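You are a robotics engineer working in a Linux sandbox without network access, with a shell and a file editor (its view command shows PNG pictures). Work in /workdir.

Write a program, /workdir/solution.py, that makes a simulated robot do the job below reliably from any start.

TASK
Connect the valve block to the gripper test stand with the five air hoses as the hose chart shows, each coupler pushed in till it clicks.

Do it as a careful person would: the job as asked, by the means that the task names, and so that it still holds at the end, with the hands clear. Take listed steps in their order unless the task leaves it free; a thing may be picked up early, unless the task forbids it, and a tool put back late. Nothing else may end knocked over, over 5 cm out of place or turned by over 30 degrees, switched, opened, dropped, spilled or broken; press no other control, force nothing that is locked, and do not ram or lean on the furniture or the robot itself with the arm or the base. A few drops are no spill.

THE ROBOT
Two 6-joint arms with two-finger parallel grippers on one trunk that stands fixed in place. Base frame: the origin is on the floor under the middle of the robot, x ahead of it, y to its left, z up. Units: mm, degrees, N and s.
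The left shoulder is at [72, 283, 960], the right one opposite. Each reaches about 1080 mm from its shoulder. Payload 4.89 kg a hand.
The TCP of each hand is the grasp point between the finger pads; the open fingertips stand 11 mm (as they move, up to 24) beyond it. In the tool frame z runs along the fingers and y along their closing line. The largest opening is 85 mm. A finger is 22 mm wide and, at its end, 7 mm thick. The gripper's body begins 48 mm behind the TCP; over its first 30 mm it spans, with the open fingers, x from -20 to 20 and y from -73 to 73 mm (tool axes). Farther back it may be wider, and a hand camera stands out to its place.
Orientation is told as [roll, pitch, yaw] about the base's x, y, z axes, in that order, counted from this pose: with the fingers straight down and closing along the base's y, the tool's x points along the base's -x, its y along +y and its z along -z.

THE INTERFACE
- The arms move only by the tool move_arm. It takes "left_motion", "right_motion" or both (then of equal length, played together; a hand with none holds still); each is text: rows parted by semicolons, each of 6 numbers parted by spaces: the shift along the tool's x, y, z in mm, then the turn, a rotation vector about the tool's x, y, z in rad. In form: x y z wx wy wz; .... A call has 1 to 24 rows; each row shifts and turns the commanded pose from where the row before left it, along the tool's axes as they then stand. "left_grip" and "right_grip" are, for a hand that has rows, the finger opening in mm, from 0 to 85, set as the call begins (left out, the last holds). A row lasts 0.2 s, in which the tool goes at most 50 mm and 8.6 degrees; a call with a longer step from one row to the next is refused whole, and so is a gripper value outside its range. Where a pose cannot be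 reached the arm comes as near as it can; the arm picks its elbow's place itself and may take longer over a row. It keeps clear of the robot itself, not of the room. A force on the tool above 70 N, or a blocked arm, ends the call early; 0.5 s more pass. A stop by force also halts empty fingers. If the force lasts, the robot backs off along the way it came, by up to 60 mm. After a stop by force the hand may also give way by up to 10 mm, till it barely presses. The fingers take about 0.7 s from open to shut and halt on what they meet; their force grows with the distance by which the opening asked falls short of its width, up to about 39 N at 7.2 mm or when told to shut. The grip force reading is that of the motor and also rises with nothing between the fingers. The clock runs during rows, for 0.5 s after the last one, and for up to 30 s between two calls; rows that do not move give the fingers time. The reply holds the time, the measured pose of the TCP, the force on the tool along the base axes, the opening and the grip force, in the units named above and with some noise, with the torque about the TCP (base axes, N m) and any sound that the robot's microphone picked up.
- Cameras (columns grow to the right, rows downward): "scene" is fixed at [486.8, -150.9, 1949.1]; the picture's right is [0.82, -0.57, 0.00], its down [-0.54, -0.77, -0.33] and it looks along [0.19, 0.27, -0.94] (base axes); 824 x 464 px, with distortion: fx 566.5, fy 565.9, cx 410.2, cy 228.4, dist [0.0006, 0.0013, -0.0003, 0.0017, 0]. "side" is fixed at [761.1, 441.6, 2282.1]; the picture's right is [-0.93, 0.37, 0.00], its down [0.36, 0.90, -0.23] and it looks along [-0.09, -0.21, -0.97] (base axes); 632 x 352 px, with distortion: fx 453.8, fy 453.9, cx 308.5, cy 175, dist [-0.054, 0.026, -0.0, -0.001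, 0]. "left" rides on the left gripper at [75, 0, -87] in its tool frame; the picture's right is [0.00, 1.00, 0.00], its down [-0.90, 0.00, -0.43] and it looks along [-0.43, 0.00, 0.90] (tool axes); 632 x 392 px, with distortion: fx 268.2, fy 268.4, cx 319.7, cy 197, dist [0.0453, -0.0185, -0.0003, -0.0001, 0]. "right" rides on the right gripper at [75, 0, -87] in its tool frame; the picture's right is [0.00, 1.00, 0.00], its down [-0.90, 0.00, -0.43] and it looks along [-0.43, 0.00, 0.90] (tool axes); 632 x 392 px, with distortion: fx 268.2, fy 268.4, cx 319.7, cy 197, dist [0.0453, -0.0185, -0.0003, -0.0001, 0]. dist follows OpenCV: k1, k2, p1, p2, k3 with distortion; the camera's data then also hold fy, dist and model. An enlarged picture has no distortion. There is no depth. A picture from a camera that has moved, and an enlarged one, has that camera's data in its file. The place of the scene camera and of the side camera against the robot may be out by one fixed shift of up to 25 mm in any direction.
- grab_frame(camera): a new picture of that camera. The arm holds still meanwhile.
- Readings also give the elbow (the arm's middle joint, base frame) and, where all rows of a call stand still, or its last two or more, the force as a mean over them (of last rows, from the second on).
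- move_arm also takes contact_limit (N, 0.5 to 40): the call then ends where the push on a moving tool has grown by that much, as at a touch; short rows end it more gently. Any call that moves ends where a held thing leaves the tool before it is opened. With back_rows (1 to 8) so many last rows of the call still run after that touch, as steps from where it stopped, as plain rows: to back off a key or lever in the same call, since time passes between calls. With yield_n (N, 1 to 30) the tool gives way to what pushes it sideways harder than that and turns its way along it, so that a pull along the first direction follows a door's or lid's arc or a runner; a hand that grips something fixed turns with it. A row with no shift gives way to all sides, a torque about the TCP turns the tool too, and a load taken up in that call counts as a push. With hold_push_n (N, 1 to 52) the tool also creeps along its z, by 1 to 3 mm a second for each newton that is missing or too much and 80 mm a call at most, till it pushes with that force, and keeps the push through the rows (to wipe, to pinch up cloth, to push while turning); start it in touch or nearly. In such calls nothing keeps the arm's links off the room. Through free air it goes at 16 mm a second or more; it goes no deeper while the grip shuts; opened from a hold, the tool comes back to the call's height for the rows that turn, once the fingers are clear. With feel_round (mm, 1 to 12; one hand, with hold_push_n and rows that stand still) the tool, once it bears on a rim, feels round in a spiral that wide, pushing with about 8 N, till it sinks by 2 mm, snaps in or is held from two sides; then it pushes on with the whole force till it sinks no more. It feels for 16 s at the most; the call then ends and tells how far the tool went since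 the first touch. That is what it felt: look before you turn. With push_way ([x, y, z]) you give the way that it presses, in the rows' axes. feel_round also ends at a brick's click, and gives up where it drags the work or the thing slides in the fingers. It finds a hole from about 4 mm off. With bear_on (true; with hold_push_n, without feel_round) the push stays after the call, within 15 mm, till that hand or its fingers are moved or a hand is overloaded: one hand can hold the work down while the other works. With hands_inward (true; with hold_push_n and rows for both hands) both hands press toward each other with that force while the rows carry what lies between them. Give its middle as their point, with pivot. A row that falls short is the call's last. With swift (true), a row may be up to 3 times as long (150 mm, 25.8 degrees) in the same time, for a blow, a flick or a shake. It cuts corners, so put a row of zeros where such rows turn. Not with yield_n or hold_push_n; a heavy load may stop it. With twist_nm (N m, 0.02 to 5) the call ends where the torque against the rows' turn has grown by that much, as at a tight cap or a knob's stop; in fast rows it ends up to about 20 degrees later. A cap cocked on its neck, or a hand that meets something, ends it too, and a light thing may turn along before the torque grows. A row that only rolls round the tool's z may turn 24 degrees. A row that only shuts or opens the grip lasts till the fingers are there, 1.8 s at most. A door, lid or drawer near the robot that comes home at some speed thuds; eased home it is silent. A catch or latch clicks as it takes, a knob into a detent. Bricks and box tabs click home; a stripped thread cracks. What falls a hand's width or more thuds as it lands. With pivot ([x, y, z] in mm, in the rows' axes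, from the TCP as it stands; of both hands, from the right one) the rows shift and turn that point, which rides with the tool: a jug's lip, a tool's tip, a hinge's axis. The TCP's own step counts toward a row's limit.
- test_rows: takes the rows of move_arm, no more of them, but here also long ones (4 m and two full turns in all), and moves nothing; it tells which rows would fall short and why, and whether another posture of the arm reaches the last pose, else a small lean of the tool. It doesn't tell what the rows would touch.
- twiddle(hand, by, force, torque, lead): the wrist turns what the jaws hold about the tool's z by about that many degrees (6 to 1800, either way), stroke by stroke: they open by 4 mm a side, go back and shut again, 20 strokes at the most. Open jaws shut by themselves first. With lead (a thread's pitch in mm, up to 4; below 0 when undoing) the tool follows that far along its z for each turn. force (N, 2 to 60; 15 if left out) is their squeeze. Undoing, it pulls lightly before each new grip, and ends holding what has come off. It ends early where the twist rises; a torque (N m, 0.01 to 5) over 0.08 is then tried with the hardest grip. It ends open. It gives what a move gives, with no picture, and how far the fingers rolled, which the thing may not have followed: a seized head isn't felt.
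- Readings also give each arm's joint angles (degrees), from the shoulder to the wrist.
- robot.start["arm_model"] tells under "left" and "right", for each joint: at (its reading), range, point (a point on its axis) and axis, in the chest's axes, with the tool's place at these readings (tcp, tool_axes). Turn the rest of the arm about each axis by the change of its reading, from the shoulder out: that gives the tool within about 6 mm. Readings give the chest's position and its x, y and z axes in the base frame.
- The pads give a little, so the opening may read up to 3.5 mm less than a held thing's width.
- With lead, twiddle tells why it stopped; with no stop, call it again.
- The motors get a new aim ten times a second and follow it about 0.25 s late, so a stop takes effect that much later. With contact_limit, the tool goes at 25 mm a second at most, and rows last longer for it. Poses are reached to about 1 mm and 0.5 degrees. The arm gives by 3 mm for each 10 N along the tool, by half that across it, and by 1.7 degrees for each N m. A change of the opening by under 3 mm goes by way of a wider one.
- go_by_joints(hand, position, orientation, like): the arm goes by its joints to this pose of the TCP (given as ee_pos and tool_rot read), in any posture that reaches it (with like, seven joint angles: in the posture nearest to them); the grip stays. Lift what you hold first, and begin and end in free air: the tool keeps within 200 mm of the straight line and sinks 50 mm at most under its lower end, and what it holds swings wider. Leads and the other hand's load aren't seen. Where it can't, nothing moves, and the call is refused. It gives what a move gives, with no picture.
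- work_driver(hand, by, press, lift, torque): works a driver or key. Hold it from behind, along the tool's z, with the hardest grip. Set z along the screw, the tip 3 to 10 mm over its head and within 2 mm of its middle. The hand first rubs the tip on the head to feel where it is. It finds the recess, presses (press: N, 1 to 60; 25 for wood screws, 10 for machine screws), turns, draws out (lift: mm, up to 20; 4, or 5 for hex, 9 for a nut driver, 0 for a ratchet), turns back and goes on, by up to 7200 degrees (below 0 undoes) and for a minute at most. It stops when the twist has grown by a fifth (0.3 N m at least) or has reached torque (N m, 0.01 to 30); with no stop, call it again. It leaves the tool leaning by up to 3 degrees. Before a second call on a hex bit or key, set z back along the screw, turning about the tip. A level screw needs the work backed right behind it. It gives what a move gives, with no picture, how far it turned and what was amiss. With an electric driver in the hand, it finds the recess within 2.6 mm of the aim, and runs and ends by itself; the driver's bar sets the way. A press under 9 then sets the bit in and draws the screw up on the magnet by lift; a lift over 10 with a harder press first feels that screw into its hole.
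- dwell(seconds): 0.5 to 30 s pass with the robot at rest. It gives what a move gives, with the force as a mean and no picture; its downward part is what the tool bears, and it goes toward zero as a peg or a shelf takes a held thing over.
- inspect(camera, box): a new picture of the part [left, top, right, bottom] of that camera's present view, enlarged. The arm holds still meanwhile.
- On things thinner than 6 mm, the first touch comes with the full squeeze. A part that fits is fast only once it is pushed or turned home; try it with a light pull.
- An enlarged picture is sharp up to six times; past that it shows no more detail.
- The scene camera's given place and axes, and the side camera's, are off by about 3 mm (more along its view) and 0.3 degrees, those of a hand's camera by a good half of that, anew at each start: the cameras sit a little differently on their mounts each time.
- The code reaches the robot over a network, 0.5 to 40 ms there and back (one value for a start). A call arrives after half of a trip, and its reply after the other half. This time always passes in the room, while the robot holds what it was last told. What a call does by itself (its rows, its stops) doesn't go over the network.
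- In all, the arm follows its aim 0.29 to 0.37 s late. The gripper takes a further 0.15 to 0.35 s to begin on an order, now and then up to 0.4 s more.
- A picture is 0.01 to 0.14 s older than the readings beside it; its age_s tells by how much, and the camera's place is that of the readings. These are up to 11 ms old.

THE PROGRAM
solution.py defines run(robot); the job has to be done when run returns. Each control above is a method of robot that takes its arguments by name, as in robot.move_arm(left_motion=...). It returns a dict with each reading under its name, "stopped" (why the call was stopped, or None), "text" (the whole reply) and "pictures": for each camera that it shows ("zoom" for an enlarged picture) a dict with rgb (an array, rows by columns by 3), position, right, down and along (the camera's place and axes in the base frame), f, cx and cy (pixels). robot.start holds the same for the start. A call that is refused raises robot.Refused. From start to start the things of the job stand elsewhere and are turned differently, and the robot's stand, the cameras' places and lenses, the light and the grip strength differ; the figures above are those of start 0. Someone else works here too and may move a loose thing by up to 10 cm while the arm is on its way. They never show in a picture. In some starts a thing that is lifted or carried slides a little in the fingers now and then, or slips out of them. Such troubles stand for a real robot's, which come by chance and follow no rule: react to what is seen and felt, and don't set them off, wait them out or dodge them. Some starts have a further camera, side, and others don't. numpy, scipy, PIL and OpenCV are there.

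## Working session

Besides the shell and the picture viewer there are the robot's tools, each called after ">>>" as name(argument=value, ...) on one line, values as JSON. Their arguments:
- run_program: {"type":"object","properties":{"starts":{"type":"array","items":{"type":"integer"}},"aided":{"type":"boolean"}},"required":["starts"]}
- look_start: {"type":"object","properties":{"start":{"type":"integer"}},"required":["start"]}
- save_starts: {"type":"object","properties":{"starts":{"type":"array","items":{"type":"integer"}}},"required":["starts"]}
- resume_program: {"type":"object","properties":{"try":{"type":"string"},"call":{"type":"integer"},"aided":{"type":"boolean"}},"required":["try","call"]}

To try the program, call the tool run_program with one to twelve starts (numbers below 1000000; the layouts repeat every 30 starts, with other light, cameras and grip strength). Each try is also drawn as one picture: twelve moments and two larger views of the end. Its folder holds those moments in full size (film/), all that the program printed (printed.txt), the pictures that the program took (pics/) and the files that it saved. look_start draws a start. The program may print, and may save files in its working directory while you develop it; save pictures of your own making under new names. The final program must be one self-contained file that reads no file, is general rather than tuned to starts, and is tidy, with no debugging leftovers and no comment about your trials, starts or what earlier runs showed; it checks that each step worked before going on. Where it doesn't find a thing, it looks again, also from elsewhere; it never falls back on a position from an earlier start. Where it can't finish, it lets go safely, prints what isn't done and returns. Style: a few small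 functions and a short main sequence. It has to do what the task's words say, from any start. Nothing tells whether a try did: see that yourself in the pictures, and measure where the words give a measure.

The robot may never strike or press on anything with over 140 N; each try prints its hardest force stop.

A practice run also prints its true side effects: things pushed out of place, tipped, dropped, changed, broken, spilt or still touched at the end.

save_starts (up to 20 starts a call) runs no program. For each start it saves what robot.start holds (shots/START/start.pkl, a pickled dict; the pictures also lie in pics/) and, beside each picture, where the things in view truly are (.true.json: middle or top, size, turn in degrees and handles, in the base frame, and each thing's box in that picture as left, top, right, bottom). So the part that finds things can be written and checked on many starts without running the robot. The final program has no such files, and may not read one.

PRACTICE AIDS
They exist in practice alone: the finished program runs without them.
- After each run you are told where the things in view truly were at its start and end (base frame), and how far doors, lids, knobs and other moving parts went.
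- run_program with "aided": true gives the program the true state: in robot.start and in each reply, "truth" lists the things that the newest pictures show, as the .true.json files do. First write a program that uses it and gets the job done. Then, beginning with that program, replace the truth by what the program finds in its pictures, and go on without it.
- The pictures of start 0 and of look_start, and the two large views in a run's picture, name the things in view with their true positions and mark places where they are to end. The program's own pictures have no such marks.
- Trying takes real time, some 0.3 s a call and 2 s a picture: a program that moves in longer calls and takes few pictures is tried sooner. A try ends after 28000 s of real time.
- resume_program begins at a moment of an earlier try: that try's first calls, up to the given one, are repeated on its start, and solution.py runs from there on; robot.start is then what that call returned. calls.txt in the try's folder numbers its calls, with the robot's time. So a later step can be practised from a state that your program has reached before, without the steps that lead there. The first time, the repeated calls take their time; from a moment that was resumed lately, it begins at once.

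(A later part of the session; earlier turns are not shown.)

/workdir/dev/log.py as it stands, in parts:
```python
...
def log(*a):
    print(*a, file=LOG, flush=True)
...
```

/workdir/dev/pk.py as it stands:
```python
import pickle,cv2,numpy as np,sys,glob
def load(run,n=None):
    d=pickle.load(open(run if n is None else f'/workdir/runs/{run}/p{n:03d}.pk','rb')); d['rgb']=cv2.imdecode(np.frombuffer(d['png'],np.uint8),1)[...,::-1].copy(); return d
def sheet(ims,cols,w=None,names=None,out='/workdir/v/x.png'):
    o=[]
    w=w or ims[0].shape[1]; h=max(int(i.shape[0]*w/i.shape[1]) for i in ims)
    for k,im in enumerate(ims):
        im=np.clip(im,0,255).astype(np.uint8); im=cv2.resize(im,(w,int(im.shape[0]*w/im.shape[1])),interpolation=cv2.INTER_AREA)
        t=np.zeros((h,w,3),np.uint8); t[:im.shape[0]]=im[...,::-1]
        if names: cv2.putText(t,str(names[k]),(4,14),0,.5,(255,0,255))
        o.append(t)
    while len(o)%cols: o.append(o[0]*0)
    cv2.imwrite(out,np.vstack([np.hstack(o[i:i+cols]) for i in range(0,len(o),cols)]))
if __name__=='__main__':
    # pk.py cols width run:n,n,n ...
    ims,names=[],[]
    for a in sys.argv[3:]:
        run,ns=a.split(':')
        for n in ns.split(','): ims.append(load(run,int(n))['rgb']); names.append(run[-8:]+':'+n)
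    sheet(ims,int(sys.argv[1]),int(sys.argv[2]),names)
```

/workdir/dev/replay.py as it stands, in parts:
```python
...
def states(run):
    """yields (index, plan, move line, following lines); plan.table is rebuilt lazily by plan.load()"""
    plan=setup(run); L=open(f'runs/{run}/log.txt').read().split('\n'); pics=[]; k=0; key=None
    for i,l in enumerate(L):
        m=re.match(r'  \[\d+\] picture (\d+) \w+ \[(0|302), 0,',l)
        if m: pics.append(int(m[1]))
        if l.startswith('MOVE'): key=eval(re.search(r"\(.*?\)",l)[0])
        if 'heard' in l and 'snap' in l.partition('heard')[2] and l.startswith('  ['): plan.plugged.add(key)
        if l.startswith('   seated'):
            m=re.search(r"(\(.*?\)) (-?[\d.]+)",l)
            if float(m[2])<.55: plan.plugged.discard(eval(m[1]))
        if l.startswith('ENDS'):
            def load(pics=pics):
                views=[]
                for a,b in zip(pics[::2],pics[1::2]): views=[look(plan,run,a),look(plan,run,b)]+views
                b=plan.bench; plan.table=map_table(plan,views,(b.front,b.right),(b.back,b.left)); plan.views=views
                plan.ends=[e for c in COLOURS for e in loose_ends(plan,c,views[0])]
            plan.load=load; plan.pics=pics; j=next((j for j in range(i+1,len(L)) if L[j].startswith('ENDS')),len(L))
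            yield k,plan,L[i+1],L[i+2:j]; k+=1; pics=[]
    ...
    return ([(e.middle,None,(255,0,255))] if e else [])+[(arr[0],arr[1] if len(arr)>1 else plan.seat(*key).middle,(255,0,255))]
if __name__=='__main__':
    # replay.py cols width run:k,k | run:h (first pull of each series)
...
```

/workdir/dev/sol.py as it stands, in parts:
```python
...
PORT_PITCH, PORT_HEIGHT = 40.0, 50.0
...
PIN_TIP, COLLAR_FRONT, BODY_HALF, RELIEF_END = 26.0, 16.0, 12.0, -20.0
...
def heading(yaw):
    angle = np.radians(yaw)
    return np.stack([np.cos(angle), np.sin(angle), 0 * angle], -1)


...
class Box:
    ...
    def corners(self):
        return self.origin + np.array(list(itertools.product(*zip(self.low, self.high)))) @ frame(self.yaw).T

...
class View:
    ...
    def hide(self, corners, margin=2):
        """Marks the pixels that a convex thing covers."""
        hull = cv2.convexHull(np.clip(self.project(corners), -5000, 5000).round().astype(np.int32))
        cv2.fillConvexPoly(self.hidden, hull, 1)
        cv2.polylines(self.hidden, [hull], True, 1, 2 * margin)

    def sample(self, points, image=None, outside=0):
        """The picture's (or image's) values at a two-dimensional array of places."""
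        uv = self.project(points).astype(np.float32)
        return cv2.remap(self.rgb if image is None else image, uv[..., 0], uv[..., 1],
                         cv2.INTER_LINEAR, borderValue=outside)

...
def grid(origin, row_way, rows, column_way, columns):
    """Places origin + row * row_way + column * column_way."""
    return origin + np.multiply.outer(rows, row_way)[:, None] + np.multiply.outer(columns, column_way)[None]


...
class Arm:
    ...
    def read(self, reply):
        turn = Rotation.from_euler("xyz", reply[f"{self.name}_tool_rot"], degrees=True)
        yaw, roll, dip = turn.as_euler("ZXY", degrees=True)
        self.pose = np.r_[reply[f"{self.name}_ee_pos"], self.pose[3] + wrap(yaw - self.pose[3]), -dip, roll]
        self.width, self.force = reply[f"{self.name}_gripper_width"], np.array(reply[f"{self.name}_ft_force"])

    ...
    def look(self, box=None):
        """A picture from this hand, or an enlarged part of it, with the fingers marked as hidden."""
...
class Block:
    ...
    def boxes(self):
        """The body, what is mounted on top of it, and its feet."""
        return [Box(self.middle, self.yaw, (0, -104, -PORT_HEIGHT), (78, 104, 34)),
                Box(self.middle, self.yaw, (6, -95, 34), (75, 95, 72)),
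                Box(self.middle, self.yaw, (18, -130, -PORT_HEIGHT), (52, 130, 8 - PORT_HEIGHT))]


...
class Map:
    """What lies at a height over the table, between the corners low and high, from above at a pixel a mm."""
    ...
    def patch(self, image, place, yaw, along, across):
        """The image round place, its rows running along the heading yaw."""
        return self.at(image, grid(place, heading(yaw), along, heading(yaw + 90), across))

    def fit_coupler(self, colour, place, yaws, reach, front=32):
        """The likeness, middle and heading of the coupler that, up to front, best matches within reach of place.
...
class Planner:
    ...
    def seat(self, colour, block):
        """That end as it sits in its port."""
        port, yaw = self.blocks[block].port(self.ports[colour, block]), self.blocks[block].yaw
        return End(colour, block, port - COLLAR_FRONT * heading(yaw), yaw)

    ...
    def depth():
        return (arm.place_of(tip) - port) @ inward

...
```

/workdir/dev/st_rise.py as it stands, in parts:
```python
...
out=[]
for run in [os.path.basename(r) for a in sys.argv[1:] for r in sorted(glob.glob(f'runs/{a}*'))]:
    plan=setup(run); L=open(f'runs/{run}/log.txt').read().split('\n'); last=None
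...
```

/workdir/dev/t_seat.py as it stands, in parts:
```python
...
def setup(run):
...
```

>>> resume_program(try="031_start429", call=132)

```text
start 429: the program ran to its end; ended at 634 s after 169 calls; force stops 0; side effects: none; picture: runs/032_start429/film.png
truly, at the start (base frame, mm): green air hose middle [709.0, 412.0, 863.0]; green coupler middle [836.0, 452.0, 866.0], turned -88.0 degrees; green coupler middle [838.0, 380.0, 866.0], turned -88.0 degrees; red air hose middle [623.0, 225.0, 863.0]; red coupler middle [742.0, 284.0, 866.0], turned -79.0 degrees; red coupler middle [756.0, 213.0, 866.0], turned -79.0 degrees; black air hose middle [675.0, 18.0, 863.0]; black coupler middle [800.0, 68.0, 866.0], turned -90.0 degrees; black coupler middle [800.0, -4.0, 866.0], turned -90.0 degrees; blue air hose middle [527.0, 0.0, 862.0]; blue coupler middle [640.0, 72.0, 866.0], turned -73.0 degrees; blue coupler middle [660.0, 3.0, 866.0], turned -73.0 degrees; yellow air hose middle [666.0, -273.0, 863.0]; yellow coupler middle [747.0, -168.0, 866.0], turned -53.0 degrees; yellow coupler middle [790.0, -225.0, 866.0], turned -53.0 degrees
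truly, at the end (base frame, mm): green air hose middle [709.0, 412.0, 863.0]; green coupler middle [836.0, 452.0, 866.0], turned -88.0 degrees; green coupler middle [838.0, 380.0, 866.0], turned -88.0 degrees; red air hose middle [731.0, 134.0, 890.0]; red coupler middle [832.0, 290.0, 910.0], turned -90.0 degrees; red coupler middle [832.0, -20.0, 910.0], turned -90.0 degrees; black air hose middle [619.0, 205.0, 872.0]; black coupler middle [831.0, 131.0, 910.0], turned -94.0 degrees; black coupler middle [469.0, 240.0, 756.0], turned 123.0 degrees; blue air hose middle [716.0, 135.0, 887.0]; blue coupler middle [832.0, 250.0, 910.0], turned -90.0 degrees; blue coupler middle [832.0, 20.0, 910.0], turned -90.0 degrees; yellow air hose middle [666.0, -273.0, 863.0]; yellow coupler middle [747.0, -168.0, 866.0], turned -53.0 degrees; yellow coupler middle [790.0, -225.0, 866.0], turned -53.0 degrees
Stopped, as too many moves went wrong.  Not plugged home: black at the test stand, green at the valve block, green at the test stand, yellow at the valve block, yellow at the test stand.
```

```bash
cd /workdir && grep -v "^  \[" runs/032_start429/log.txt | grep -v "signs\|^ \[\|closer\|down" | cut -c1-180 | sed -n 2,100p; grep -n "heard\|stopped" runs/032_start429/log.txt | grep -v "contact_limit': 3}" | cut -c1-230; python dev/replay.py 4 480 032_start429:0,1,2,3,4,5,6
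```

```text
PLUGGED [('black', 0), ('red', 0), ('red', 1), ('black', 1)]
ENDS yellow0:743,-168,38 yellow1:786,-226,37 green0:832,450,2 green1:834,378,2 blue0:643,53,12 blue1:657,2,16
MOVE 0 ('blue', 0) left [641.4  52.5 866.3] 12 behind 2.0 6 0 0 raised 0 to None blue yellow green 
   droop 0.0 -9.5 0.059
   before [-4.   0.1  0.2]
   pushed [10.8 -0.  -0.3] {'snap', 'pop'}
   seated ('black', 0) 0.94 [-1. -1.  0.] -3
   seated ('red', 0) 0.92 [0. 0. 0.] -3
   seated ('blue', 0) 0.88 [1. 0. 0.] -3
   seated ('red', 1) 0.9 [-1.  0.  0.] -5
   seated ('black', 1) 0.36 [0. 3. 0.] -5
ENDS yellow0:744,-168,37 yellow1:787,-227,35 green0:832,448,-1 green1:835,378,3 blue1:678,1,-65 black1:506,75,-136?
MOVE 1 ('black', 0) left [819.3 129.9 910.3] 0 behind 9.0 6 0 0.0 raised -5 to None blue black yellow green 
   pressed [ 1.1 -0.6  1.6  0.4 -0.2 -0.1] [ 2.   0.3  0.   0.1 -0.3  0.3] set()
ENDS yellow0:744,-168,37 yellow1:787,-226,36 green0:832,448,-1 green1:835,378,2 blue1:678,1,-65 black1:505,75,-139?
MOVE 2 ('blue', 0) left [819.3 249.9 910.3] 0 behind 9.0 6 0 0.0 raised -5 to None blue black yellow green 
   pressed [ 2.9  0.1 -0.1 -0.2  0.4 -0.2] [ 0.1  0.   0.2  0.1 -0.3  0.2] set()
ENDS yellow0:744,-168,38 yellow1:787,-226,37 green0:833,448,-2 green1:835,378,2 blue1:678,2,-65 black1:506,75,-139?
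MOVE 3 ('red', 0) left [819.3 289.9 910.3] 0 behind 9.0 6 0 0.0 raised -5 to None blue black yellow green 
   pressed [ 1.8 -0.1  4.1 -0.3  0.2 -0.2] [ 0.2  0.1  0.1  0.1 -0.3  0.2] set()
ENDS yellow0:744,-168,37 yellow1:787,-227,37 green0:832,448,-2 green1:835,378,2 blue1:677,1,-65 black1:505,75,-139?
MOVE 4 ('red', 1) right [819.4 -20.  910.3] 0 behind 9.0 6 0 0.0 raised -5 to None blue black yellow green 
   pressed [ 0.5  0.3  1.2 -0.1 -0.4  0.3] [ 2.1  0.1  0.  -0.  -0.4 -0.1] {'snap'}
ENDS yellow0:745,-168,37 yellow1:787,-226,37 green0:832,448,-1 green1:834,377,1 blue1:678,1,-65 black1:521,86,-150
MOVE 5 ('blue', 1) left [677.5   3.1 866.3] -65 behind 2.0 6 0 0 raised 0 to None blue black yellow green 
   droop 0.0 -10.5 0.063
   before [-4.5 -0.4 -0.4]
   pushed [11.5  0.2 -0.1] {'snap'}
ENDS yellow0:744,-168,37 yellow1:787,-226,37 green0:832,448,-1 green1:835,378,4 black1:506,74,-139?
MOVE 6 ('black', 1) left [529.7  92.2 866.3] -155 behind 50.0 0 0 0 raised 0 to (array([559.2, 259.6, 866.3]), -115, 8) black yellow green 
DONE 5
26:  [18] t=285 l rows=19 {'contact_limit': 14} [823.3, 249.8, 929.0] [0.2, -6.0, 0.0] f [-0.7, 0.5, 1.2] w 13.9 43.9 head pan, tilt: [4.3, 42.3] heard: snap stopped in row 17 (left hand): the force on the tool changed by as much 
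62:  [46] t=348 l rows=18 {'contact_limit': 20} [821.0, 129.6, 925.9] [0.2, -5.5, 0.5] f [0.1, 3.1, 0.2] w 13.7 44.0 head pan, tilt: [4.3, 42.3] stopped in row 9 (left hand): the force on the tool changed by as much as was asked; 
87:  [68] t=396 l rows=18 {'contact_limit': 20} [820.8, 250.0, 924.4] [0.0, -6.1, -0.1] f [-0.7, 1.1, 0.5] w 14.3 44.0 head pan, tilt: [4.3, 42.3] stopped in row 7 (left hand): the force on the tool changed by as much as was asked
111:  [89] t=443 l rows=18 {'contact_limit': 20} [819.8, 289.9, 928.5] [0.0, -5.9, -0.2] f [-4.3, 1.1, 2.0] w 14.1 43.4 head pan, tilt: [4.3, 42.3] stopped in row 6 (left hand): the force on the tool changed by as much as was aske
135:  [110] t=488 r rows=18 {'contact_limit': 20} [820.5, -19.6, 925.5] [0.2, -5.2, -0.1] f [-3.8, -1.4, 1.6] w 13.9 43.9 head pan, tilt: [4.3, 42.3] heard: snap stopped in row 9 (right hand): the force on the tool changed by as m
171:  [139] t=558 l rows=19 {'contact_limit': 14} [828.1, 20.3, 929.4] [-0.1, -5.9, -0.2] f [-11.11, 3.19, 0.56] w 13.8 43.6 head pan, tilt: [4.3, 42.3] heard: snap
['29:0', '29:1', '29:2', '29:3', '29:4', '29:5', '29:6']
```

View /workdir/v/x.png

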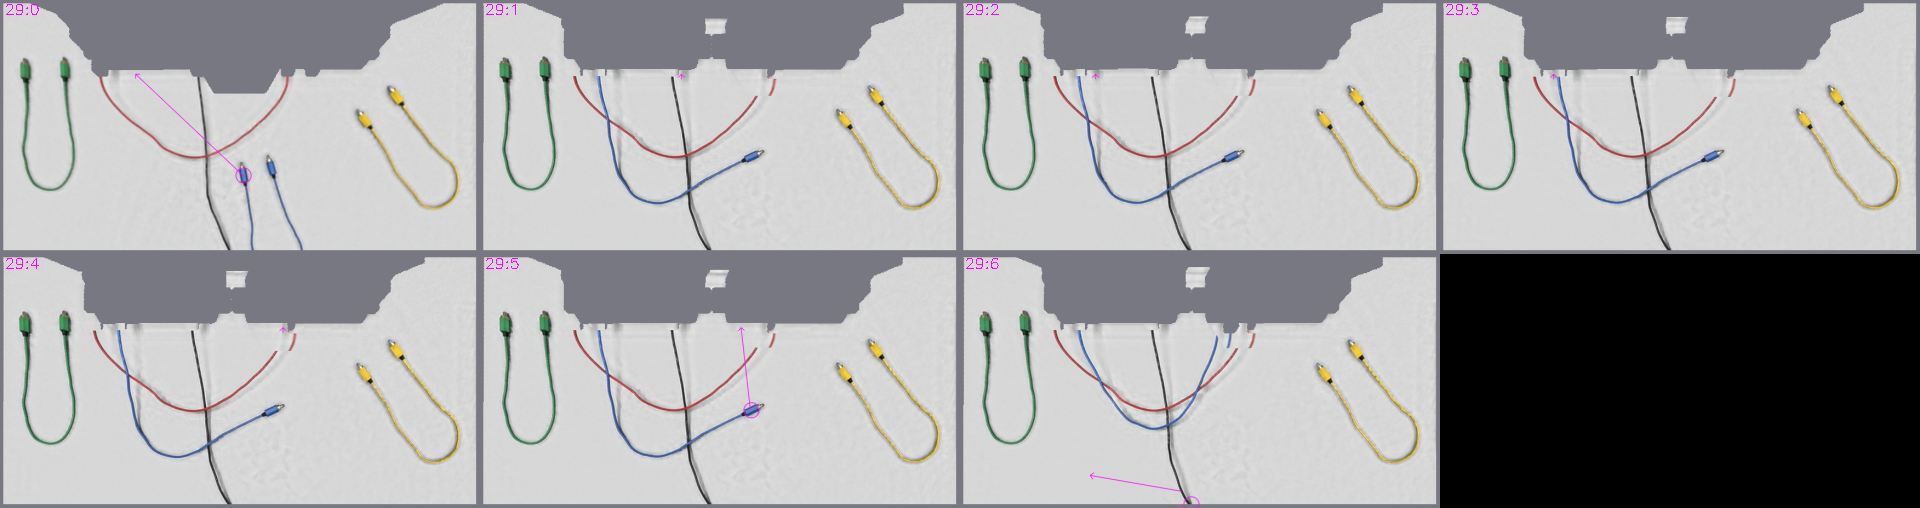

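```bash
cd /workdir && sed -n 55,66p runs/032_start429/log.txt | cut -c1-170; sed -n 80,90p runs/032_start429/log.txt | cut -c1-170;  sed -n 104,114p runs/032_start429/log.txt | cut -c1-170; sed -n 128,138p runs/032_start429/log.txt | cut -c1-170; tail -22 runs/032_start429/log.txt | cut -c1-170
```

```text
MOVE 1 ('black', 0) left [819.3 129.9 910.3] 0 behind 9.0 6 0 0.0 raised -5 to None blue black yellow green 
  [40] t=335 r rows=14  [350.9, -513.9, 1275.3] [0.1, -0.1, -0.1] f [0.4, -0.5, 0.2] w 4.7 0.1 head pan, tilt: [4.3, 42.3]
  [41] t=339 l rows=16 {'left_grip': 20.0} [816.9, 129.8, 987.4] [-0.2, -5.8, 0.2] f [0.64, -0.24, -0.09] w 19.6 0.1 head pan, tilt: [4.3, 42.3]
  [42] t=340 l rows=3  [816.5, 129.9, 952.6] [-0.2, -5.8, 0.2] f [0.5, 0.8, -0.3] w 19.6 0.1 head pan, tilt: [4.3, 42.3]
  [43] t=341 l rows=2  [818.8, 129.0, 954.9] [-0.2, -5.8, 0.2] f [0.0, 0.6, 0.4] w 19.6 0.1 head pan, tilt: [4.3, 42.3]
  [44] t=344 l rows=14 {'contact_limit': 4} [818.8, 128.7, 925.7] [-0.2, -5.8, 0.2] f [-0.4, 0.3, -0.1] w 19.6 0.1 head pan, tilt: [4.3, 42.3]
  [45] t=346 l rows=1 {'left_grip': 0} [819.0, 129.3, 925.9] [-0.1, -5.8, 0.4] f [-0.02, 1.6, -0.19] w 13.7 43.7 head pan, tilt: [4.3, 42.3]
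  [46] t=348 l rows=18 {'contact_limit': 20} [821.0, 129.6, 925.9] [0.2, -5.5, 0.5] f [0.1, 3.1, 0.2] w 13.7 44.0 head pan, tilt: [4.3, 42.3] stopped in row 9 (left hand)
   pressed [ 1.1 -0.6  1.6  0.4 -0.2 -0.1] [ 2.   0.3  0.   0.1 -0.3  0.3] set()
  [47] t=349 l rows=1 {'left_grip': np.float64(20.0)} [821.9, 128.6, 926.0] [-0.3, -6.0, 0.1] f [-0.99, 1.4, 0.08] w 20.0 0.1 head pan, tilt: [4.3, 42.3]
  [48] t=350 l rows=3 {'contact_limit': 4} [814.9, 128.2, 925.0] [-0.3, -6.0, 0.1] f [0.2, 0.2, 0.0] w 20.0 0.0 head pan, tilt: [4.3, 42.3]
  [49] t=354 l rows=14 {'contact_limit': 4} [814.8, 128.3, 996.0] [-0.3, -6.0, 0.1] f [0.3, -0.3, 0.1] w 20.0 0.0 head pan, tilt: [4.3, 42.3]
MOVE 2 ('blue', 0) left [819.3 249.9 910.3] 0 behind 9.0 6 0 0.0 raised -5 to None blue black yellow green 
  [62] t=383 r rows=14  [351.0, -520.2, 1278.2] [0.2, 0.0, 0.0] f [-0.4, 0.2, 0.5] w 4.7 0.0 head pan, tilt: [4.3, 42.3]
  [63] t=387 l rows=15 {'left_grip': 20.0} [816.4, 245.2, 992.7] [-0.3, -6.4, -0.3] f [0.9, 0.0, 0.34] w 20.5 0.0 head pan, tilt: [4.3, 42.3]
  [64] t=388 l rows=3  [819.3, 249.9, 953.9] [-0.3, -6.4, -0.3] f [-0.8, 0.4, -0.4] w 20.5 0.0 head pan, tilt: [4.3, 42.3]
  [65] t=389 l rows=2  [818.3, 249.7, 954.9] [-0.3, -6.4, -0.3] f [0.4, 0.5, -0.7] w 20.5 0.2 head pan, tilt: [4.3, 42.3]
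  [66] t=392 l rows=14 {'contact_limit': 4} [820.8, 249.2, 924.1] [-0.3, -6.4, -0.3] f [0.5, 0.8, 0.2] w 20.5 0.0 head pan, tilt: [4.3, 42.3]
  [67] t=394 l rows=1 {'left_grip': 0} [820.7, 250.0, 924.2] [-0.2, -6.4, -0.2] f [-0.84, 1.32, 0.3] w 14.3 43.9 head pan, tilt: [4.3, 42.3]
  [68] t=396 l rows=18 {'contact_limit': 20} [820.8, 250.0, 924.4] [0.0, -6.1, -0.1] f [-0.7, 1.1, 0.5] w 14.3 44.0 head pan, tilt: [4.3, 42.3] stopped in row 7 (left han
   pressed [ 2.9  0.1 -0.1 -0.2  0.4 -0.2] [ 0.1  0.   0.2  0.1 -0.3  0.2] set()
  [69] t=397 l rows=1 {'left_grip': np.float64(20.0)} [821.4, 249.2, 924.4] [-0.4, -6.4, -0.4] f [-1.14, 0.74, 0.0] w 19.9 0.1 head pan, tilt: [4.3, 42.3]
  [70] t=398 l rows=3 {'contact_limit': 4} [814.0, 248.8, 923.8] [-0.4, -6.4, -0.4] f [-0.8, -0.8, 0.7] w 19.9 0.2 head pan, tilt: [4.3, 42.3]
ENDS yellow0:744,-168,38 yellow1:787,-226,37 green0:833,448,-2 green1:835,378,2 blue1:678,2,-65 black1:506,75,-139?
MOVE 3 ('red', 0) left [819.3 289.9 910.3] 0 behind 9.0 6 0 0.0 raised -5 to None blue black yellow green 
  [84] t=432 r rows=14  [348.1, -518.9, 1279.2] [0.4, 0.2, 0.1] f [0.4, 0.1, -0.1] w 4.7 0.1 head pan, tilt: [4.3, 42.3]
  [85] t=436 l rows=15 {'left_grip': 20.0} [818.8, 286.1, 986.3] [-0.2, -6.2, -0.4] f [1.0, 0.22, -0.06] w 20.3 0.0 head pan, tilt: [4.3, 42.3]
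  [86] t=437 l rows=3  [818.5, 289.8, 954.2] [-0.2, -6.1, -0.4] f [-0.1, -0.2, 0.3] w 20.3 0.1 head pan, tilt: [4.3, 42.3]
  [87] t=440 l rows=14 {'contact_limit': 4} [819.6, 289.6, 928.4] [-0.2, -6.2, -0.4] f [-0.5, -0.1, -0.1] w 20.3 0.1 head pan, tilt: [4.3, 42.3]
  [88] t=441 l rows=1 {'left_grip': 0} [819.6, 289.8, 928.4] [-0.2, -6.2, -0.3] f [-0.33, 0.29, -0.19] w 14.1 43.3 head pan, tilt: [4.3, 42.3]
  [89] t=443 l rows=18 {'contact_limit': 20} [819.8, 289.9, 928.5] [0.0, -5.9, -0.2] f [-4.3, 1.1, 2.0] w 14.1 43.4 head pan, tilt: [4.3, 42.3] stopped in row 6 (left han
   pressed [ 1.8 -0.1  4.1 -0.3  0.2 -0.2] [ 0.2  0.1  0.1  0.1 -0.3  0.2] set()
  [90] t=445 l rows=1 {'left_grip': np.float64(20.0)} [819.8, 289.9, 928.5] [-0.1, -5.9, -0.2] f [-0.14, 0.02, 0.03] w 20.2 0.0 head pan, tilt: [4.3, 42.3]
  [91] t=446 l rows=3 {'contact_limit': 4} [812.4, 289.3, 927.0] [-0.5, -6.5, -0.2] f [0.2, 0.0, 0.8] w 20.2 0.1 head pan, tilt: [4.3, 42.3]
ENDS yellow0:744,-168,37 yellow1:787,-227,37 green0:832,448,-2 green1:835,378,2 blue1:677,1,-65 black1:505,75,-139?
MOVE 4 ('red', 1) right [819.4 -20.  910.3] 0 behind 9.0 6 0 0.0 raised -5 to None blue black yellow green 
  [105] t=479 r rows=9 {'right_grip': 20.0} [814.5, -16.5, 988.5] [0.3, -5.6, -0.1] f [0.4, -0.13, -0.26] w 19.6 0.1 head pan, tilt: [4.3, 42.3]
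  [106] t=480 r rows=3  [819.9, -21.1, 952.7] [0.3, -5.5, 0.0] f [0.2, -1.0, -0.1] w 19.6 0.0 head pan, tilt: [4.3, 42.3]
  [107] t=481 r rows=2  [818.4, -20.3, 954.9] [0.3, -5.6, 0.0] f [-0.7, 1.3, 0.3] w 19.6 0.1 head pan, tilt: [4.3, 42.3]
  [108] t=484 r rows=14 {'contact_limit': 4} [818.4, -19.5, 925.4] [0.3, -5.6, 0.0] f [0.2, 0.8, 0.5] w 19.6 0.0 head pan, tilt: [4.3, 42.3]
  [109] t=486 r rows=1 {'right_grip': 0} [818.4, -19.7, 925.5] [0.3, -5.6, -0.1] f [-0.06, -0.84, -0.07] w 13.9 43.8 head pan, tilt: [4.3, 42.3]
  [110] t=488 r rows=18 {'contact_limit': 20} [820.5, -19.6, 925.5] [0.2, -5.2, -0.1] f [-3.8, -1.4, 1.6] w 13.9 43.9 head pan, tilt: [4.3, 42.3] heard: snap stopped in r
   pressed [ 0.5  0.3  1.2 -0.1 -0.4  0.3] [ 2.1  0.1  0.  -0.  -0.4 -0.1] {'snap'}
  [111] t=490 r rows=1 {'right_grip': np.float64(20.0)} [820.5, -19.6, 925.6] [0.2, -5.3, -0.1] f [-0.04, -0.28, 0.03] w 20.0 0.0 head pan, tilt: [4.3, 42.3]
  [112] t=491 r rows=3 {'contact_limit': 4} [815.1, -19.5, 923.5] [0.3, -5.8, -0.1] f [-1.1, 0.4, 0.5] w 20.0 0.3 head pan, tilt: [4.3, 42.3]
  [153] picture 44 right [302, 0, 632, 290]
ENDS yellow0:744,-168,37 yellow1:787,-226,37 green0:832,448,-1 green1:835,378,4 black1:506,74,-139?
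MOVE 6 ('black', 1) left [529.7  92.2 866.3] -155 behind 50.0 0 0 0 raised 0 to (array([559.2, 259.6, 866.3]), -115, 8) black yellow green 
  [154] t=594 r rows=14  [350.8, -519.2, 1277.7] [0.2, -0.5, 0.5] f [0.1, -0.1, 0.0] w 4.5 0.1 head pan, tilt: [4.3, 42.3]
  [155] t=596 l rows=11 {'left_grip': np.float64(14.0)} [449.6, 190.7, 1126.9] [0.4, -0.5, -85.8] f [0.3, 0.3, 0.4] w 13.4 0.0 head pan, tilt: [4.3, 42.3]
  [156] t=599 l rows=11 {'left_grip': np.float64(14.0)} [532.3, 88.1, 1009.2] [0.5, 0.3, -155.1] f [0.63, -0.06, -0.09] w 13.4 0.0 head pan, tilt: [4.3, 42.3]
  [157] picture 45 left None
   closer [531.6  86.5 866.3] -161 was [529.7  92.2 866.3] -155 room 16.0 was 16.0 gap 65.2
  [158] t=601 l rows=7  [533.5, 86.9, 901.5] [0.5, 0.3, -161.1] f [0.5, 0.3, 0.2] w 13.4 0.1 head pan, tilt: [4.3, 42.3]
  [159] t=602 l rows=2  [531.3, 86.8, 899.6] [0.5, 0.3, -161.1] f [1.1, 0.2, 0.5] w 13.4 0.1 head pan, tilt: [4.3, 42.3]
  [160] t=605 l rows=12 {'contact_limit': 3} [530.4, 86.6, 884.4] [0.5, 0.3, -161.1] f [-0.3, 0.7, 0.4] w 13.4 0.0 head pan, tilt: [4.3, 42.3] stopped in row 11 (left han
   down [-1.2  0.1  0.1  0.1 -0.3  0.5]
  [161] t=606 l rows=1 {'left_grip': 0} [530.4, 86.6, 884.4] [0.5, 0.3, -161.1] f [-0.05, 0.02, 0.24] w 1.9 43.9 head pan, tilt: [4.3, 42.3]
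  [162] t=611 l rows=20 {'contact_limit': 6} [545.9, 171.8, 892.9] [0.2, 0.0, -138.7] f [0.3, -0.1, -0.8] w 1.9 43.7 head pan, tilt: [4.3, 42.3]
  [163] t=616 l rows=20 {'contact_limit': 6} [561.2, 258.7, 892.3] [0.2, -0.1, -115.6] f [3.77, -2.23, 0.12] w 1.9 43.8 head pan, tilt: [4.3, 42.3]
  [164] t=617 l rows=4 {'contact_limit': 4} [560.6, 259.0, 885.6] [0.2, -0.1, -115.6] f [5.2, -2.2, 0.9] w 1.9 43.7 head pan, tilt: [4.3, 42.3]
  [165] t=619 l rows=1 {'left_grip': np.float64(34.0)} [560.4, 258.7, 885.7] [0.2, -0.1, -115.6] f [0.93, -0.83, 0.19] w 34.1 0.0 head pan, tilt: [4.3, 42.3]
  [166] t=623 l rows=17 {'contact_limit': 4} [559.9, 258.6, 971.0] [0.2, -0.1, -115.6] f [0.2, -0.3, 0.1] w 34.1 0.0 head pan, tilt: [4.3, 42.3]
  [167] t=626 l rows=16 {'contact_limit': 4} [559.4, 258.5, 1050.7] [0.2, -0.1, -115.6] f [0.1, 0.6, -0.4] w 34.1 0.0 head pan, tilt: [4.3, 42.3]
  [168] t=630 l rows=16 {'contact_limit': 4} [559.2, 258.6, 1124.5] [0.2, -0.1, -115.6] f [0.3, -0.9, 0.5] w 34.1 0.0 head pan, tilt: [4.3, 42.3]
  [169] t=634 l rows=16  [348.9, 319.8, 1278.2] [0.2, -0.2, -0.1] f [0.0, 0.3, -0.1] w 34.1 0.1 head pan, tilt: [4.3, 42.3]
DONE 5
```

```bash
cd /workdir && python - <<'E'
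import pickle,numpy as np
D=pickle.load(open('/tmp/depth.pk','rb'))
for d in sorted([d for d in D if d[2][0]!='black' and d[6]>.5],key=lambda d:d[7])[:12]: print(d[:3],np.round(d[6:],2).tolist())
print([ (d[0],d[1],round(d[7],2)) for d in D if d[2]==('green',1) and d[0][:3] in('030',)])
print([ (d[0][-3:],d[2],round(d[7],2)) for d in D if d[0][-3:] in('425','428','430')])
E
python dev/pk.py 3 640 030_start262:119 030_start292:90 030_start225:$(grep picture runs/030_start225/log.txt | tail -1 | awk '{print $3}'); for r in 262 292 225; do grep -B3 -A4 "heard: snap" runs/030_start$r/log.txt | tail -9 | cut -c1-180; echo; done
```

```text
('029_start232', 110, ('red', 1)) [0.86, -1.96, 1.0]
('029_start232', 59, ('red', 1)) [0.86, -1.83, 1.11]
('030_start262', 118, ('green', 0)) [0.81, -1.42, -0.72]
('022_start175', 84, ('green', 1)) [0.88, -0.83, 1.0]
('030_start292', 90, ('green', 1)) [0.87, -0.53, 2.19]
('030_start292', 90, ('red', 1)) [0.87, -0.49, 0.48]
('023_start163', 75, ('yellow', 1)) [0.89, -0.46, 1.0]
('030_start292', 90, ('blue', 1)) [0.9, -0.44, 0.01]
('029_start232', 110, ('green', 1)) [0.89, -0.42, 2.0]
('030_start249', 74, ('green', 0)) [0.79, -0.42, -1.0]
('024_start177', 72, ('green', 1)) [0.88, -0.41, 1.0]
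('030_start230', 91, ('red', 1)) [0.86, -0.4, 2.22]
[('030_start225', 81, np.float64(0.71)), ('030_start230', 91, np.float64(0.12)), ('030_start233', 116, np.float64(-0.23)), ('030_start238', 71, np.float64(0.73)), ('030_start249', 75, np.float64(-0.37)), ('030_start254', 78, np.float64(-0.04)), ('030_start262', 119, np.float64(-0.37)), ('030_start279', 96, np.float64(0.72)), ('030_start292', 90, np.float64(-0.53)), ('030_start351', 69, np.float64(0.71)), ('030_start381', 78, np.float64(0.06)), ('030_start411', 83, np.float64(0.73))]
[('425', ('yellow', 0), np.float64(0.63)), ('425', ('black', 0), np.float64(-0.31)), ('425', ('blue', 0), np.float64(0.42)), ('425', ('green', 0), np.float64(0.29)), ('425', ('red', 0), np.float64(0.59)), ('425', ('blue', 1), np.float64(-0.31)), ('425', ('black', 1), np.float64(-3.2)), ('425', ('red', 1), np.float64(-0.25)), ('425', ('green', 1), np.float64(0.14)), ('425', ('yellow', 1), np.float64(0.46)), ('428', ('blue', 0), np.float64(0.55)), ('428', ('green', 0), np.float64(0.33)), ('428', ('red', 0), np.float64(0.61)), ('428', ('yellow', 0), np.float64(0.83)), ('428', ('black', 0), np.float64(-0.13)), ('428', ('blue', 1), np.float64(0.29)), ('428', ('red', 1), np.float64(0.24)), ('428', ('yellow', 1), np.float64(0.3)), ('428', ('black', 1), np.float64(-1.05)), ('428', ('green', 1), np.float64(-0.16)), ('430', ('yellow', 0), np.float64(0.58)), ('430', ('green', 0), np.float64(0.09)), ('430', ('black', 0), np.float64(-0.37)), ('430', ('red', 0), np.float64(0.6)), ('430', ('blue', 0), np.float64(0.37)), ('430', ('black', 1), np.float64(0.17)), ('430', ('red', 1), np.float64(0.1)), ('430', ('green', 1), np.float64(0.7)), ('430', ('blue', 1), np.float64(0.73)), ('430', ('yellow', 1), np.float64(0.54))]
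--
   before [-3.8 -0.4 -0.6]
  [526] t=1129 l rows=19 {'contact_limit': 14} [819.5, -135.0, 928.9] [-14.1, -6.0, 1.4] f [-0.1, 2.8, 1.3] w 12.4 36.7 stopped in row 8 (left hand): the force on the tool changed 
   pushed [3.3 1.4 0.2] set()
  [527] t=1133 l rows=2 {'hold_push_n': 20, 'feel_round': 5, 'push_way': [-0.9941, -0.0017, 0.1082]} [827.9, -134.7, 929.9] [-13.9, -3.2, 0.3] f [-8.58, 2.87, 1.7] w 12.4 36.6 left
   felt [10.7  1.2 -0.2] {'snap'}
  [528] t=1134 l rows=1 {'left_grip': np.float64(20.0)} [827.9, -134.7, 929.9] [-13.9, -3.2, 0.3] f [-0.61, 0.0, 0.01] w 20.0 0.0
  [529] t=1136 l rows=3 {'contact_limit': 4} [821.3, -134.5, 929.4] [-13.9, -3.2, 0.3] f [0.6, 0.2, 0.3] w 20.0 0.1
  [530] t=1140 l rows=19 {'contact_limit': 4} [781.0, -134.6, 993.0] [-13.9, -3.2, 0.3] f [-0.2, 0.9, -0.1] w 20.0 0.1

--
  [389] t=824 l rows=5  [805.0, -134.5, 928.6] [-14.3, -5.9, 1.1] f [0.0, 1.3, -0.6] w 12.4 22.5
  [390] t=825 l rows=2  [811.2, -135.5, 929.0] [-14.3, -5.9, 1.1] f [-0.3, 0.4, 0.5] w 12.4 22.3
   before [-3.9 -0.5  0.3]
  [391] t=829 l rows=19 {'contact_limit': 14} [826.3, -135.6, 928.3] [-13.9, -5.2, 1.4] f [-2.4, 0.9, -0.5] w 12.4 22.7 heard: snap stopped in row 18 (left hand): the force on the 
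   pushed [11.  -0.3 -0.9] {'snap'}
  [392] t=830 l rows=1 {'left_grip': np.float64(20.0)} [826.3, -135.6, 928.2] [-13.9, -5.2, 1.4] f [-0.34, -0.03, 0.12] w 20.3 0.0
  [393] t=832 l rows=3 {'contact_limit': 4} [818.8, -135.5, 928.2] [-13.9, -5.2, 1.4] f [-0.3, -0.7, 0.1] w 20.3 0.0
  [394] t=836 l rows=18 {'contact_limit': 4} [789.1, -136.2, 994.1] [-13.9, -5.2, 1.4] f [-0.2, 0.2, -0.2] w 20.3 0.1

--
   before [-4.5 -0.5 -0.6]
  [349] t=734 l rows=19 {'contact_limit': 14} [821.0, -135.4, 929.0] [-14.2, -5.9, 1.6] f [3.7, 1.9, 1.4] w 12.0 43.5 head pan, tilt: [5.1, 40.3] stops so far: 1 stopped in row 13 
   pushed [6.8 0.6 0.5] set()
  [350] t=738 l rows=14 {'contact_limit': 24} [825.8, -136.0, 927.6] [-14.1, -9.3, 2.7] f [-10.35, 7.11, 1.88] w 12.0 44.0 head pan, tilt: [5.1, 40.3] heard: snap stops so far: 1
   pushed on [12.7  0.7  0.9] {'snap'}
  [351] t=739 l rows=1 {'left_grip': np.float64(20.0)} [825.8, -135.9, 927.6] [-14.1, -9.3, 2.6] f [-0.24, 0.31, -0.08] w 20.0 0.1 head pan, tilt: [5.1, 40.3] stops so far: 1
  [352] t=740 l rows=3 {'contact_limit': 4} [822.3, -137.8, 925.6] [-14.4, -9.6, 2.3] f [-0.8, 0.6, -1.0] w 20.0 0.0 head pan, tilt: [5.1, 40.3] stops so far: 1
  [353] t=745 l rows=18 {'contact_limit': 4} [807.0, -137.8, 998.9] [-14.4, -9.7, 2.3] f [-0.4, -0.6, 0.4] w 20.0 0.0 head pan, tilt: [5.1, 40.3] stops so far: 1
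```

View /workdir/v/x.png

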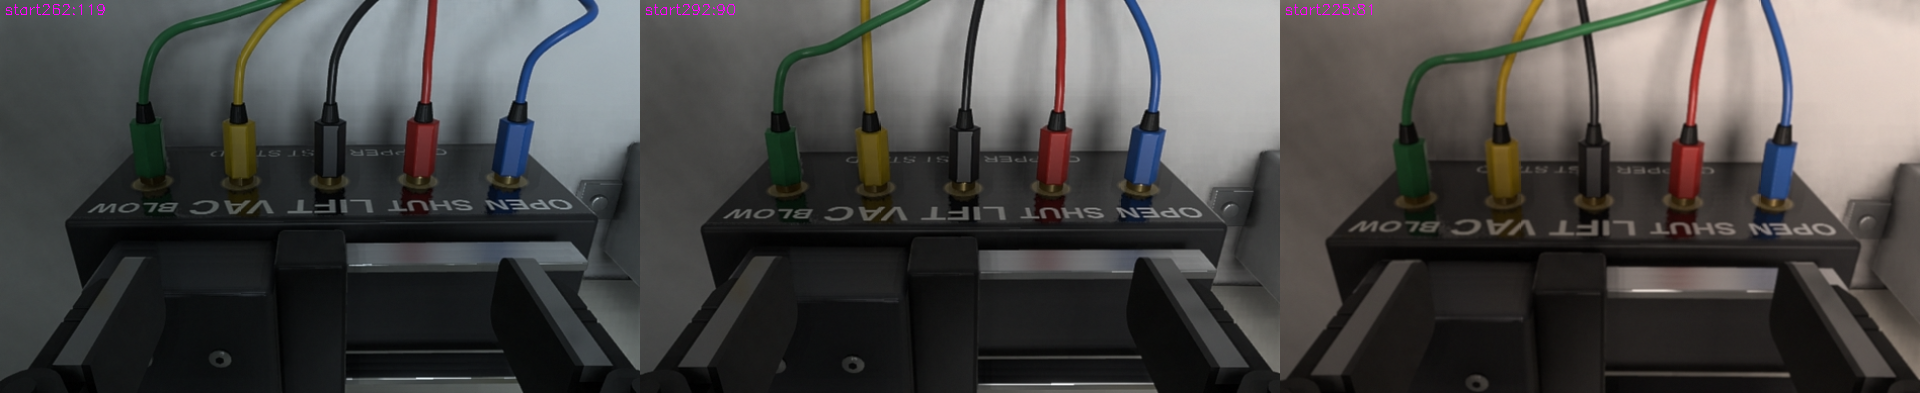

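```bash
cd /workdir && cat > dev/st_depth2.py <<'E'
import sys,glob,os,re,pickle; sys.path.insert(0,'dev')
from replay import *
from multiprocessing import Pool
def one(run):
    L=open(f'runs/{run}/log.txt').read().split('\n'); plan=setup(run); out=[]; pic=None; views={}
    for l in L:
        m=re.match(r'  \[\d+\] picture (\d+)',l)
        if m: pic=int(m[1])
        if l.startswith('   seated'):
            key=eval(re.search(r"\(.*?\)",l)[0]); seat=plan.seat(*key)
            if pic not in views: views[pic]=look(plan,run,pic); views[pic].hide(plan.blocks[key[1]].boxes()[0].corners())
            view=views[pic]
            ports = Map([view], plan.bench, seat.middle - 60, seat.middle + 60, PORT_HEIGHT)
            hidden = PORT_HEIGHT * (seat.middle[0] + COLLAR_FRONT - view.position[0]) / (view.position[2] - plan.bench.height)
            lk,mid,_=ports.fit_coupler(seat.colour, seat.middle, [seat.yaw], 7, int(COLLAR_FRONT - hidden) - 3)
            al,ac=np.arange(-36,24,.25),np.arange(-16,16.1,.25)
            out.append(dict(run=run,pic=pic,key=key,lk=lk,mid=mid-seat.middle,hidden=hidden,cam=view.position-seat.middle,
                 raw=view.sample(grid(seat.middle,heading(seat.yaw),al,heading(seat.yaw+90),ac)).astype(np.float16),sh=ports.patch(ports.shades,seat.middle,seat.yaw,al,ac).astype(np.float16)))
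    return out
if __name__=='__main__':
  runs=[os.path.basename(r) for a in sys.argv[1:] for r in sorted(glob.glob(f'runs/{a}*'))]
  with Pool(2) as p: D=sum(p.map(one,runs,1),[])
  pickle.dump(D,open('/tmp/depth2.pk','wb'))
  K=sorted([d for d in D if d['key']==('black',1) and d['lk']>.5],key=lambda d:d['mid'][0]); S=K[:6]+K[-4:]+[d for d in D if (d['run'][-3:],d['key']) in(('429',('black',0)),('232',('red',1)),('262',('green',0)))][:5]
  cv2.imwrite('v/x.png',np.vstack([np.hstack([np.clip(d[k].astype(np.float32)*s,0,255).astype(np.uint8) for d in S]) for k,s in(('raw',1.4),('sh',215))])[...,::-1]); print([(d['run'][-3:],d['mid'][0].round(),d['cam'].round().tolist()) for d in S])
E
python dev/st_depth2.py 022 023 024 029 030 031 032
```

```text
[('174', np.float64(-4.0), [-80.0, 2.0, 196.0]), ('292', np.float64(-4.0), [-77.0, -1.0, 197.0]), ('425', np.float64(-3.0), [-76.0, -0.0, 199.0]), ('161', np.float64(-2.0), [-87.0, -3.0, 195.0]), ('177', np.float64(-2.0), [-81.0, 3.0, 194.0]), ('159', np.float64(-2.0), [-78.0, 4.0, 199.0]), ('321', np.float64(1.0), [-92.0, -1.0, 194.0]), ('167', np.float64(1.0), [-71.0, 3.0, 200.0]), ('261', np.float64(1.0), [-94.0, -4.0, 194.0]), ('231', np.float64(1.0), [-94.0, 1.0, 196.0]), ('232', np.float64(-2.0), [-81.0, -35.0, 196.0]), ('232', np.float64(-2.0), [-82.0, -33.0, 197.0]), ('262', np.float64(-1.0), [-67.0, 41.0, 199.0]), ('429', np.float64(-2.0), [-67.0, 78.0, 196.0]), ('429', np.float64(-2.0), [-68.0, 76.0, 197.0])]
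```

View /workdir/v/x.png

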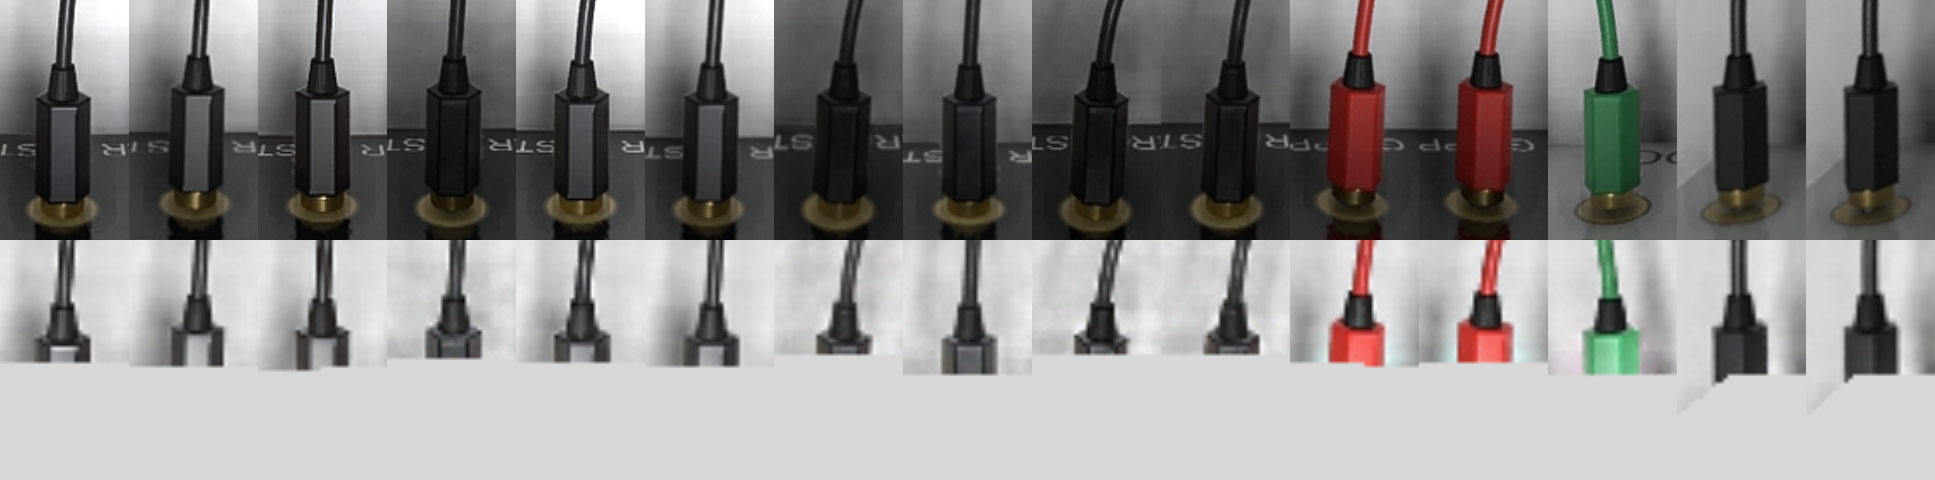

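```bash
cd /workdir; ls; wc -l src/*; cat mk.sh build.sh
```

```text
build.sh
dev
mk.sh
pics
runs
shots
solution.py
src
start0
v
  169 src/10_head.py
  139 src/15_arm.py
   94 src/20_rig.py
  175 src/30_table.py
   85 src/35_chart.py
  434 src/50_plan.py
  349 src/60_work.py
   16 src/80_main.py
 1461 total
#!/bin/bash
# development build: sources + logging + a main
cd /workdir; cat src/[0-8]*.py > dev/sol.py; cat src/[0-8]*.py dev/log.py "$@" > solution.py
#!/bin/bash
# final build: sources without the development lines
cd /workdir; cat src/[0-9]*.py | grep -v '#DBG$' > ${1:-solution.py}
python - ${1:-solution.py} <<'P'
import ast,sys,re,collections
s=open(sys.argv[1]).read(); t=ast.parse(s)
for i,l in enumerate(s.split('\n'),1):
    if len(l)>120 or l!=l.rstrip() or re.search(r'\blog\(|DBG|Spy',l.replace('np.log(','')): print('line',i,len(l),l)
words=collections.Counter(re.findall(r'\w+',s))
for n in ast.walk(t):
    names=[n.name] if isinstance(n,(ast.FunctionDef,ast.ClassDef)) else [n.id] if isinstance(n,ast.Name) else [n.attr] if isinstance(n,ast.Attribute) and isinstance(n.ctx,ast.Store) else [a.asname or a.name for a in n.names] if isinstance(n,(ast.Import,ast.ImportFrom)) else []
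    for x in names:
        if words[x]==1 and not(isinstance(n,ast.Name) and isinstance(n.ctx,ast.Load)): print('unused',x)
top={n.name for n in t.body if isinstance(n,(ast.FunctionDef,ast.ClassDef))}
for f in ast.walk(t):
    if isinstance(f,ast.FunctionDef):
        st={n.id for n in ast.walk(f) if isinstance(n,ast.Name) and isinstance(n.ctx,ast.Store)}|{a.arg for a in f.args.args}
        ld={n.id for n in ast.walk(f) if isinstance(n,ast.Name) and isinstance(n.ctx,ast.Load)}
        if st-ld-{'_','self'}: print('unused in',f.name,st-ld-{'_','self'})
        if st&top: print('shadows in',f.name,st&top)
print(s.count('\n'),'lines')
P
```

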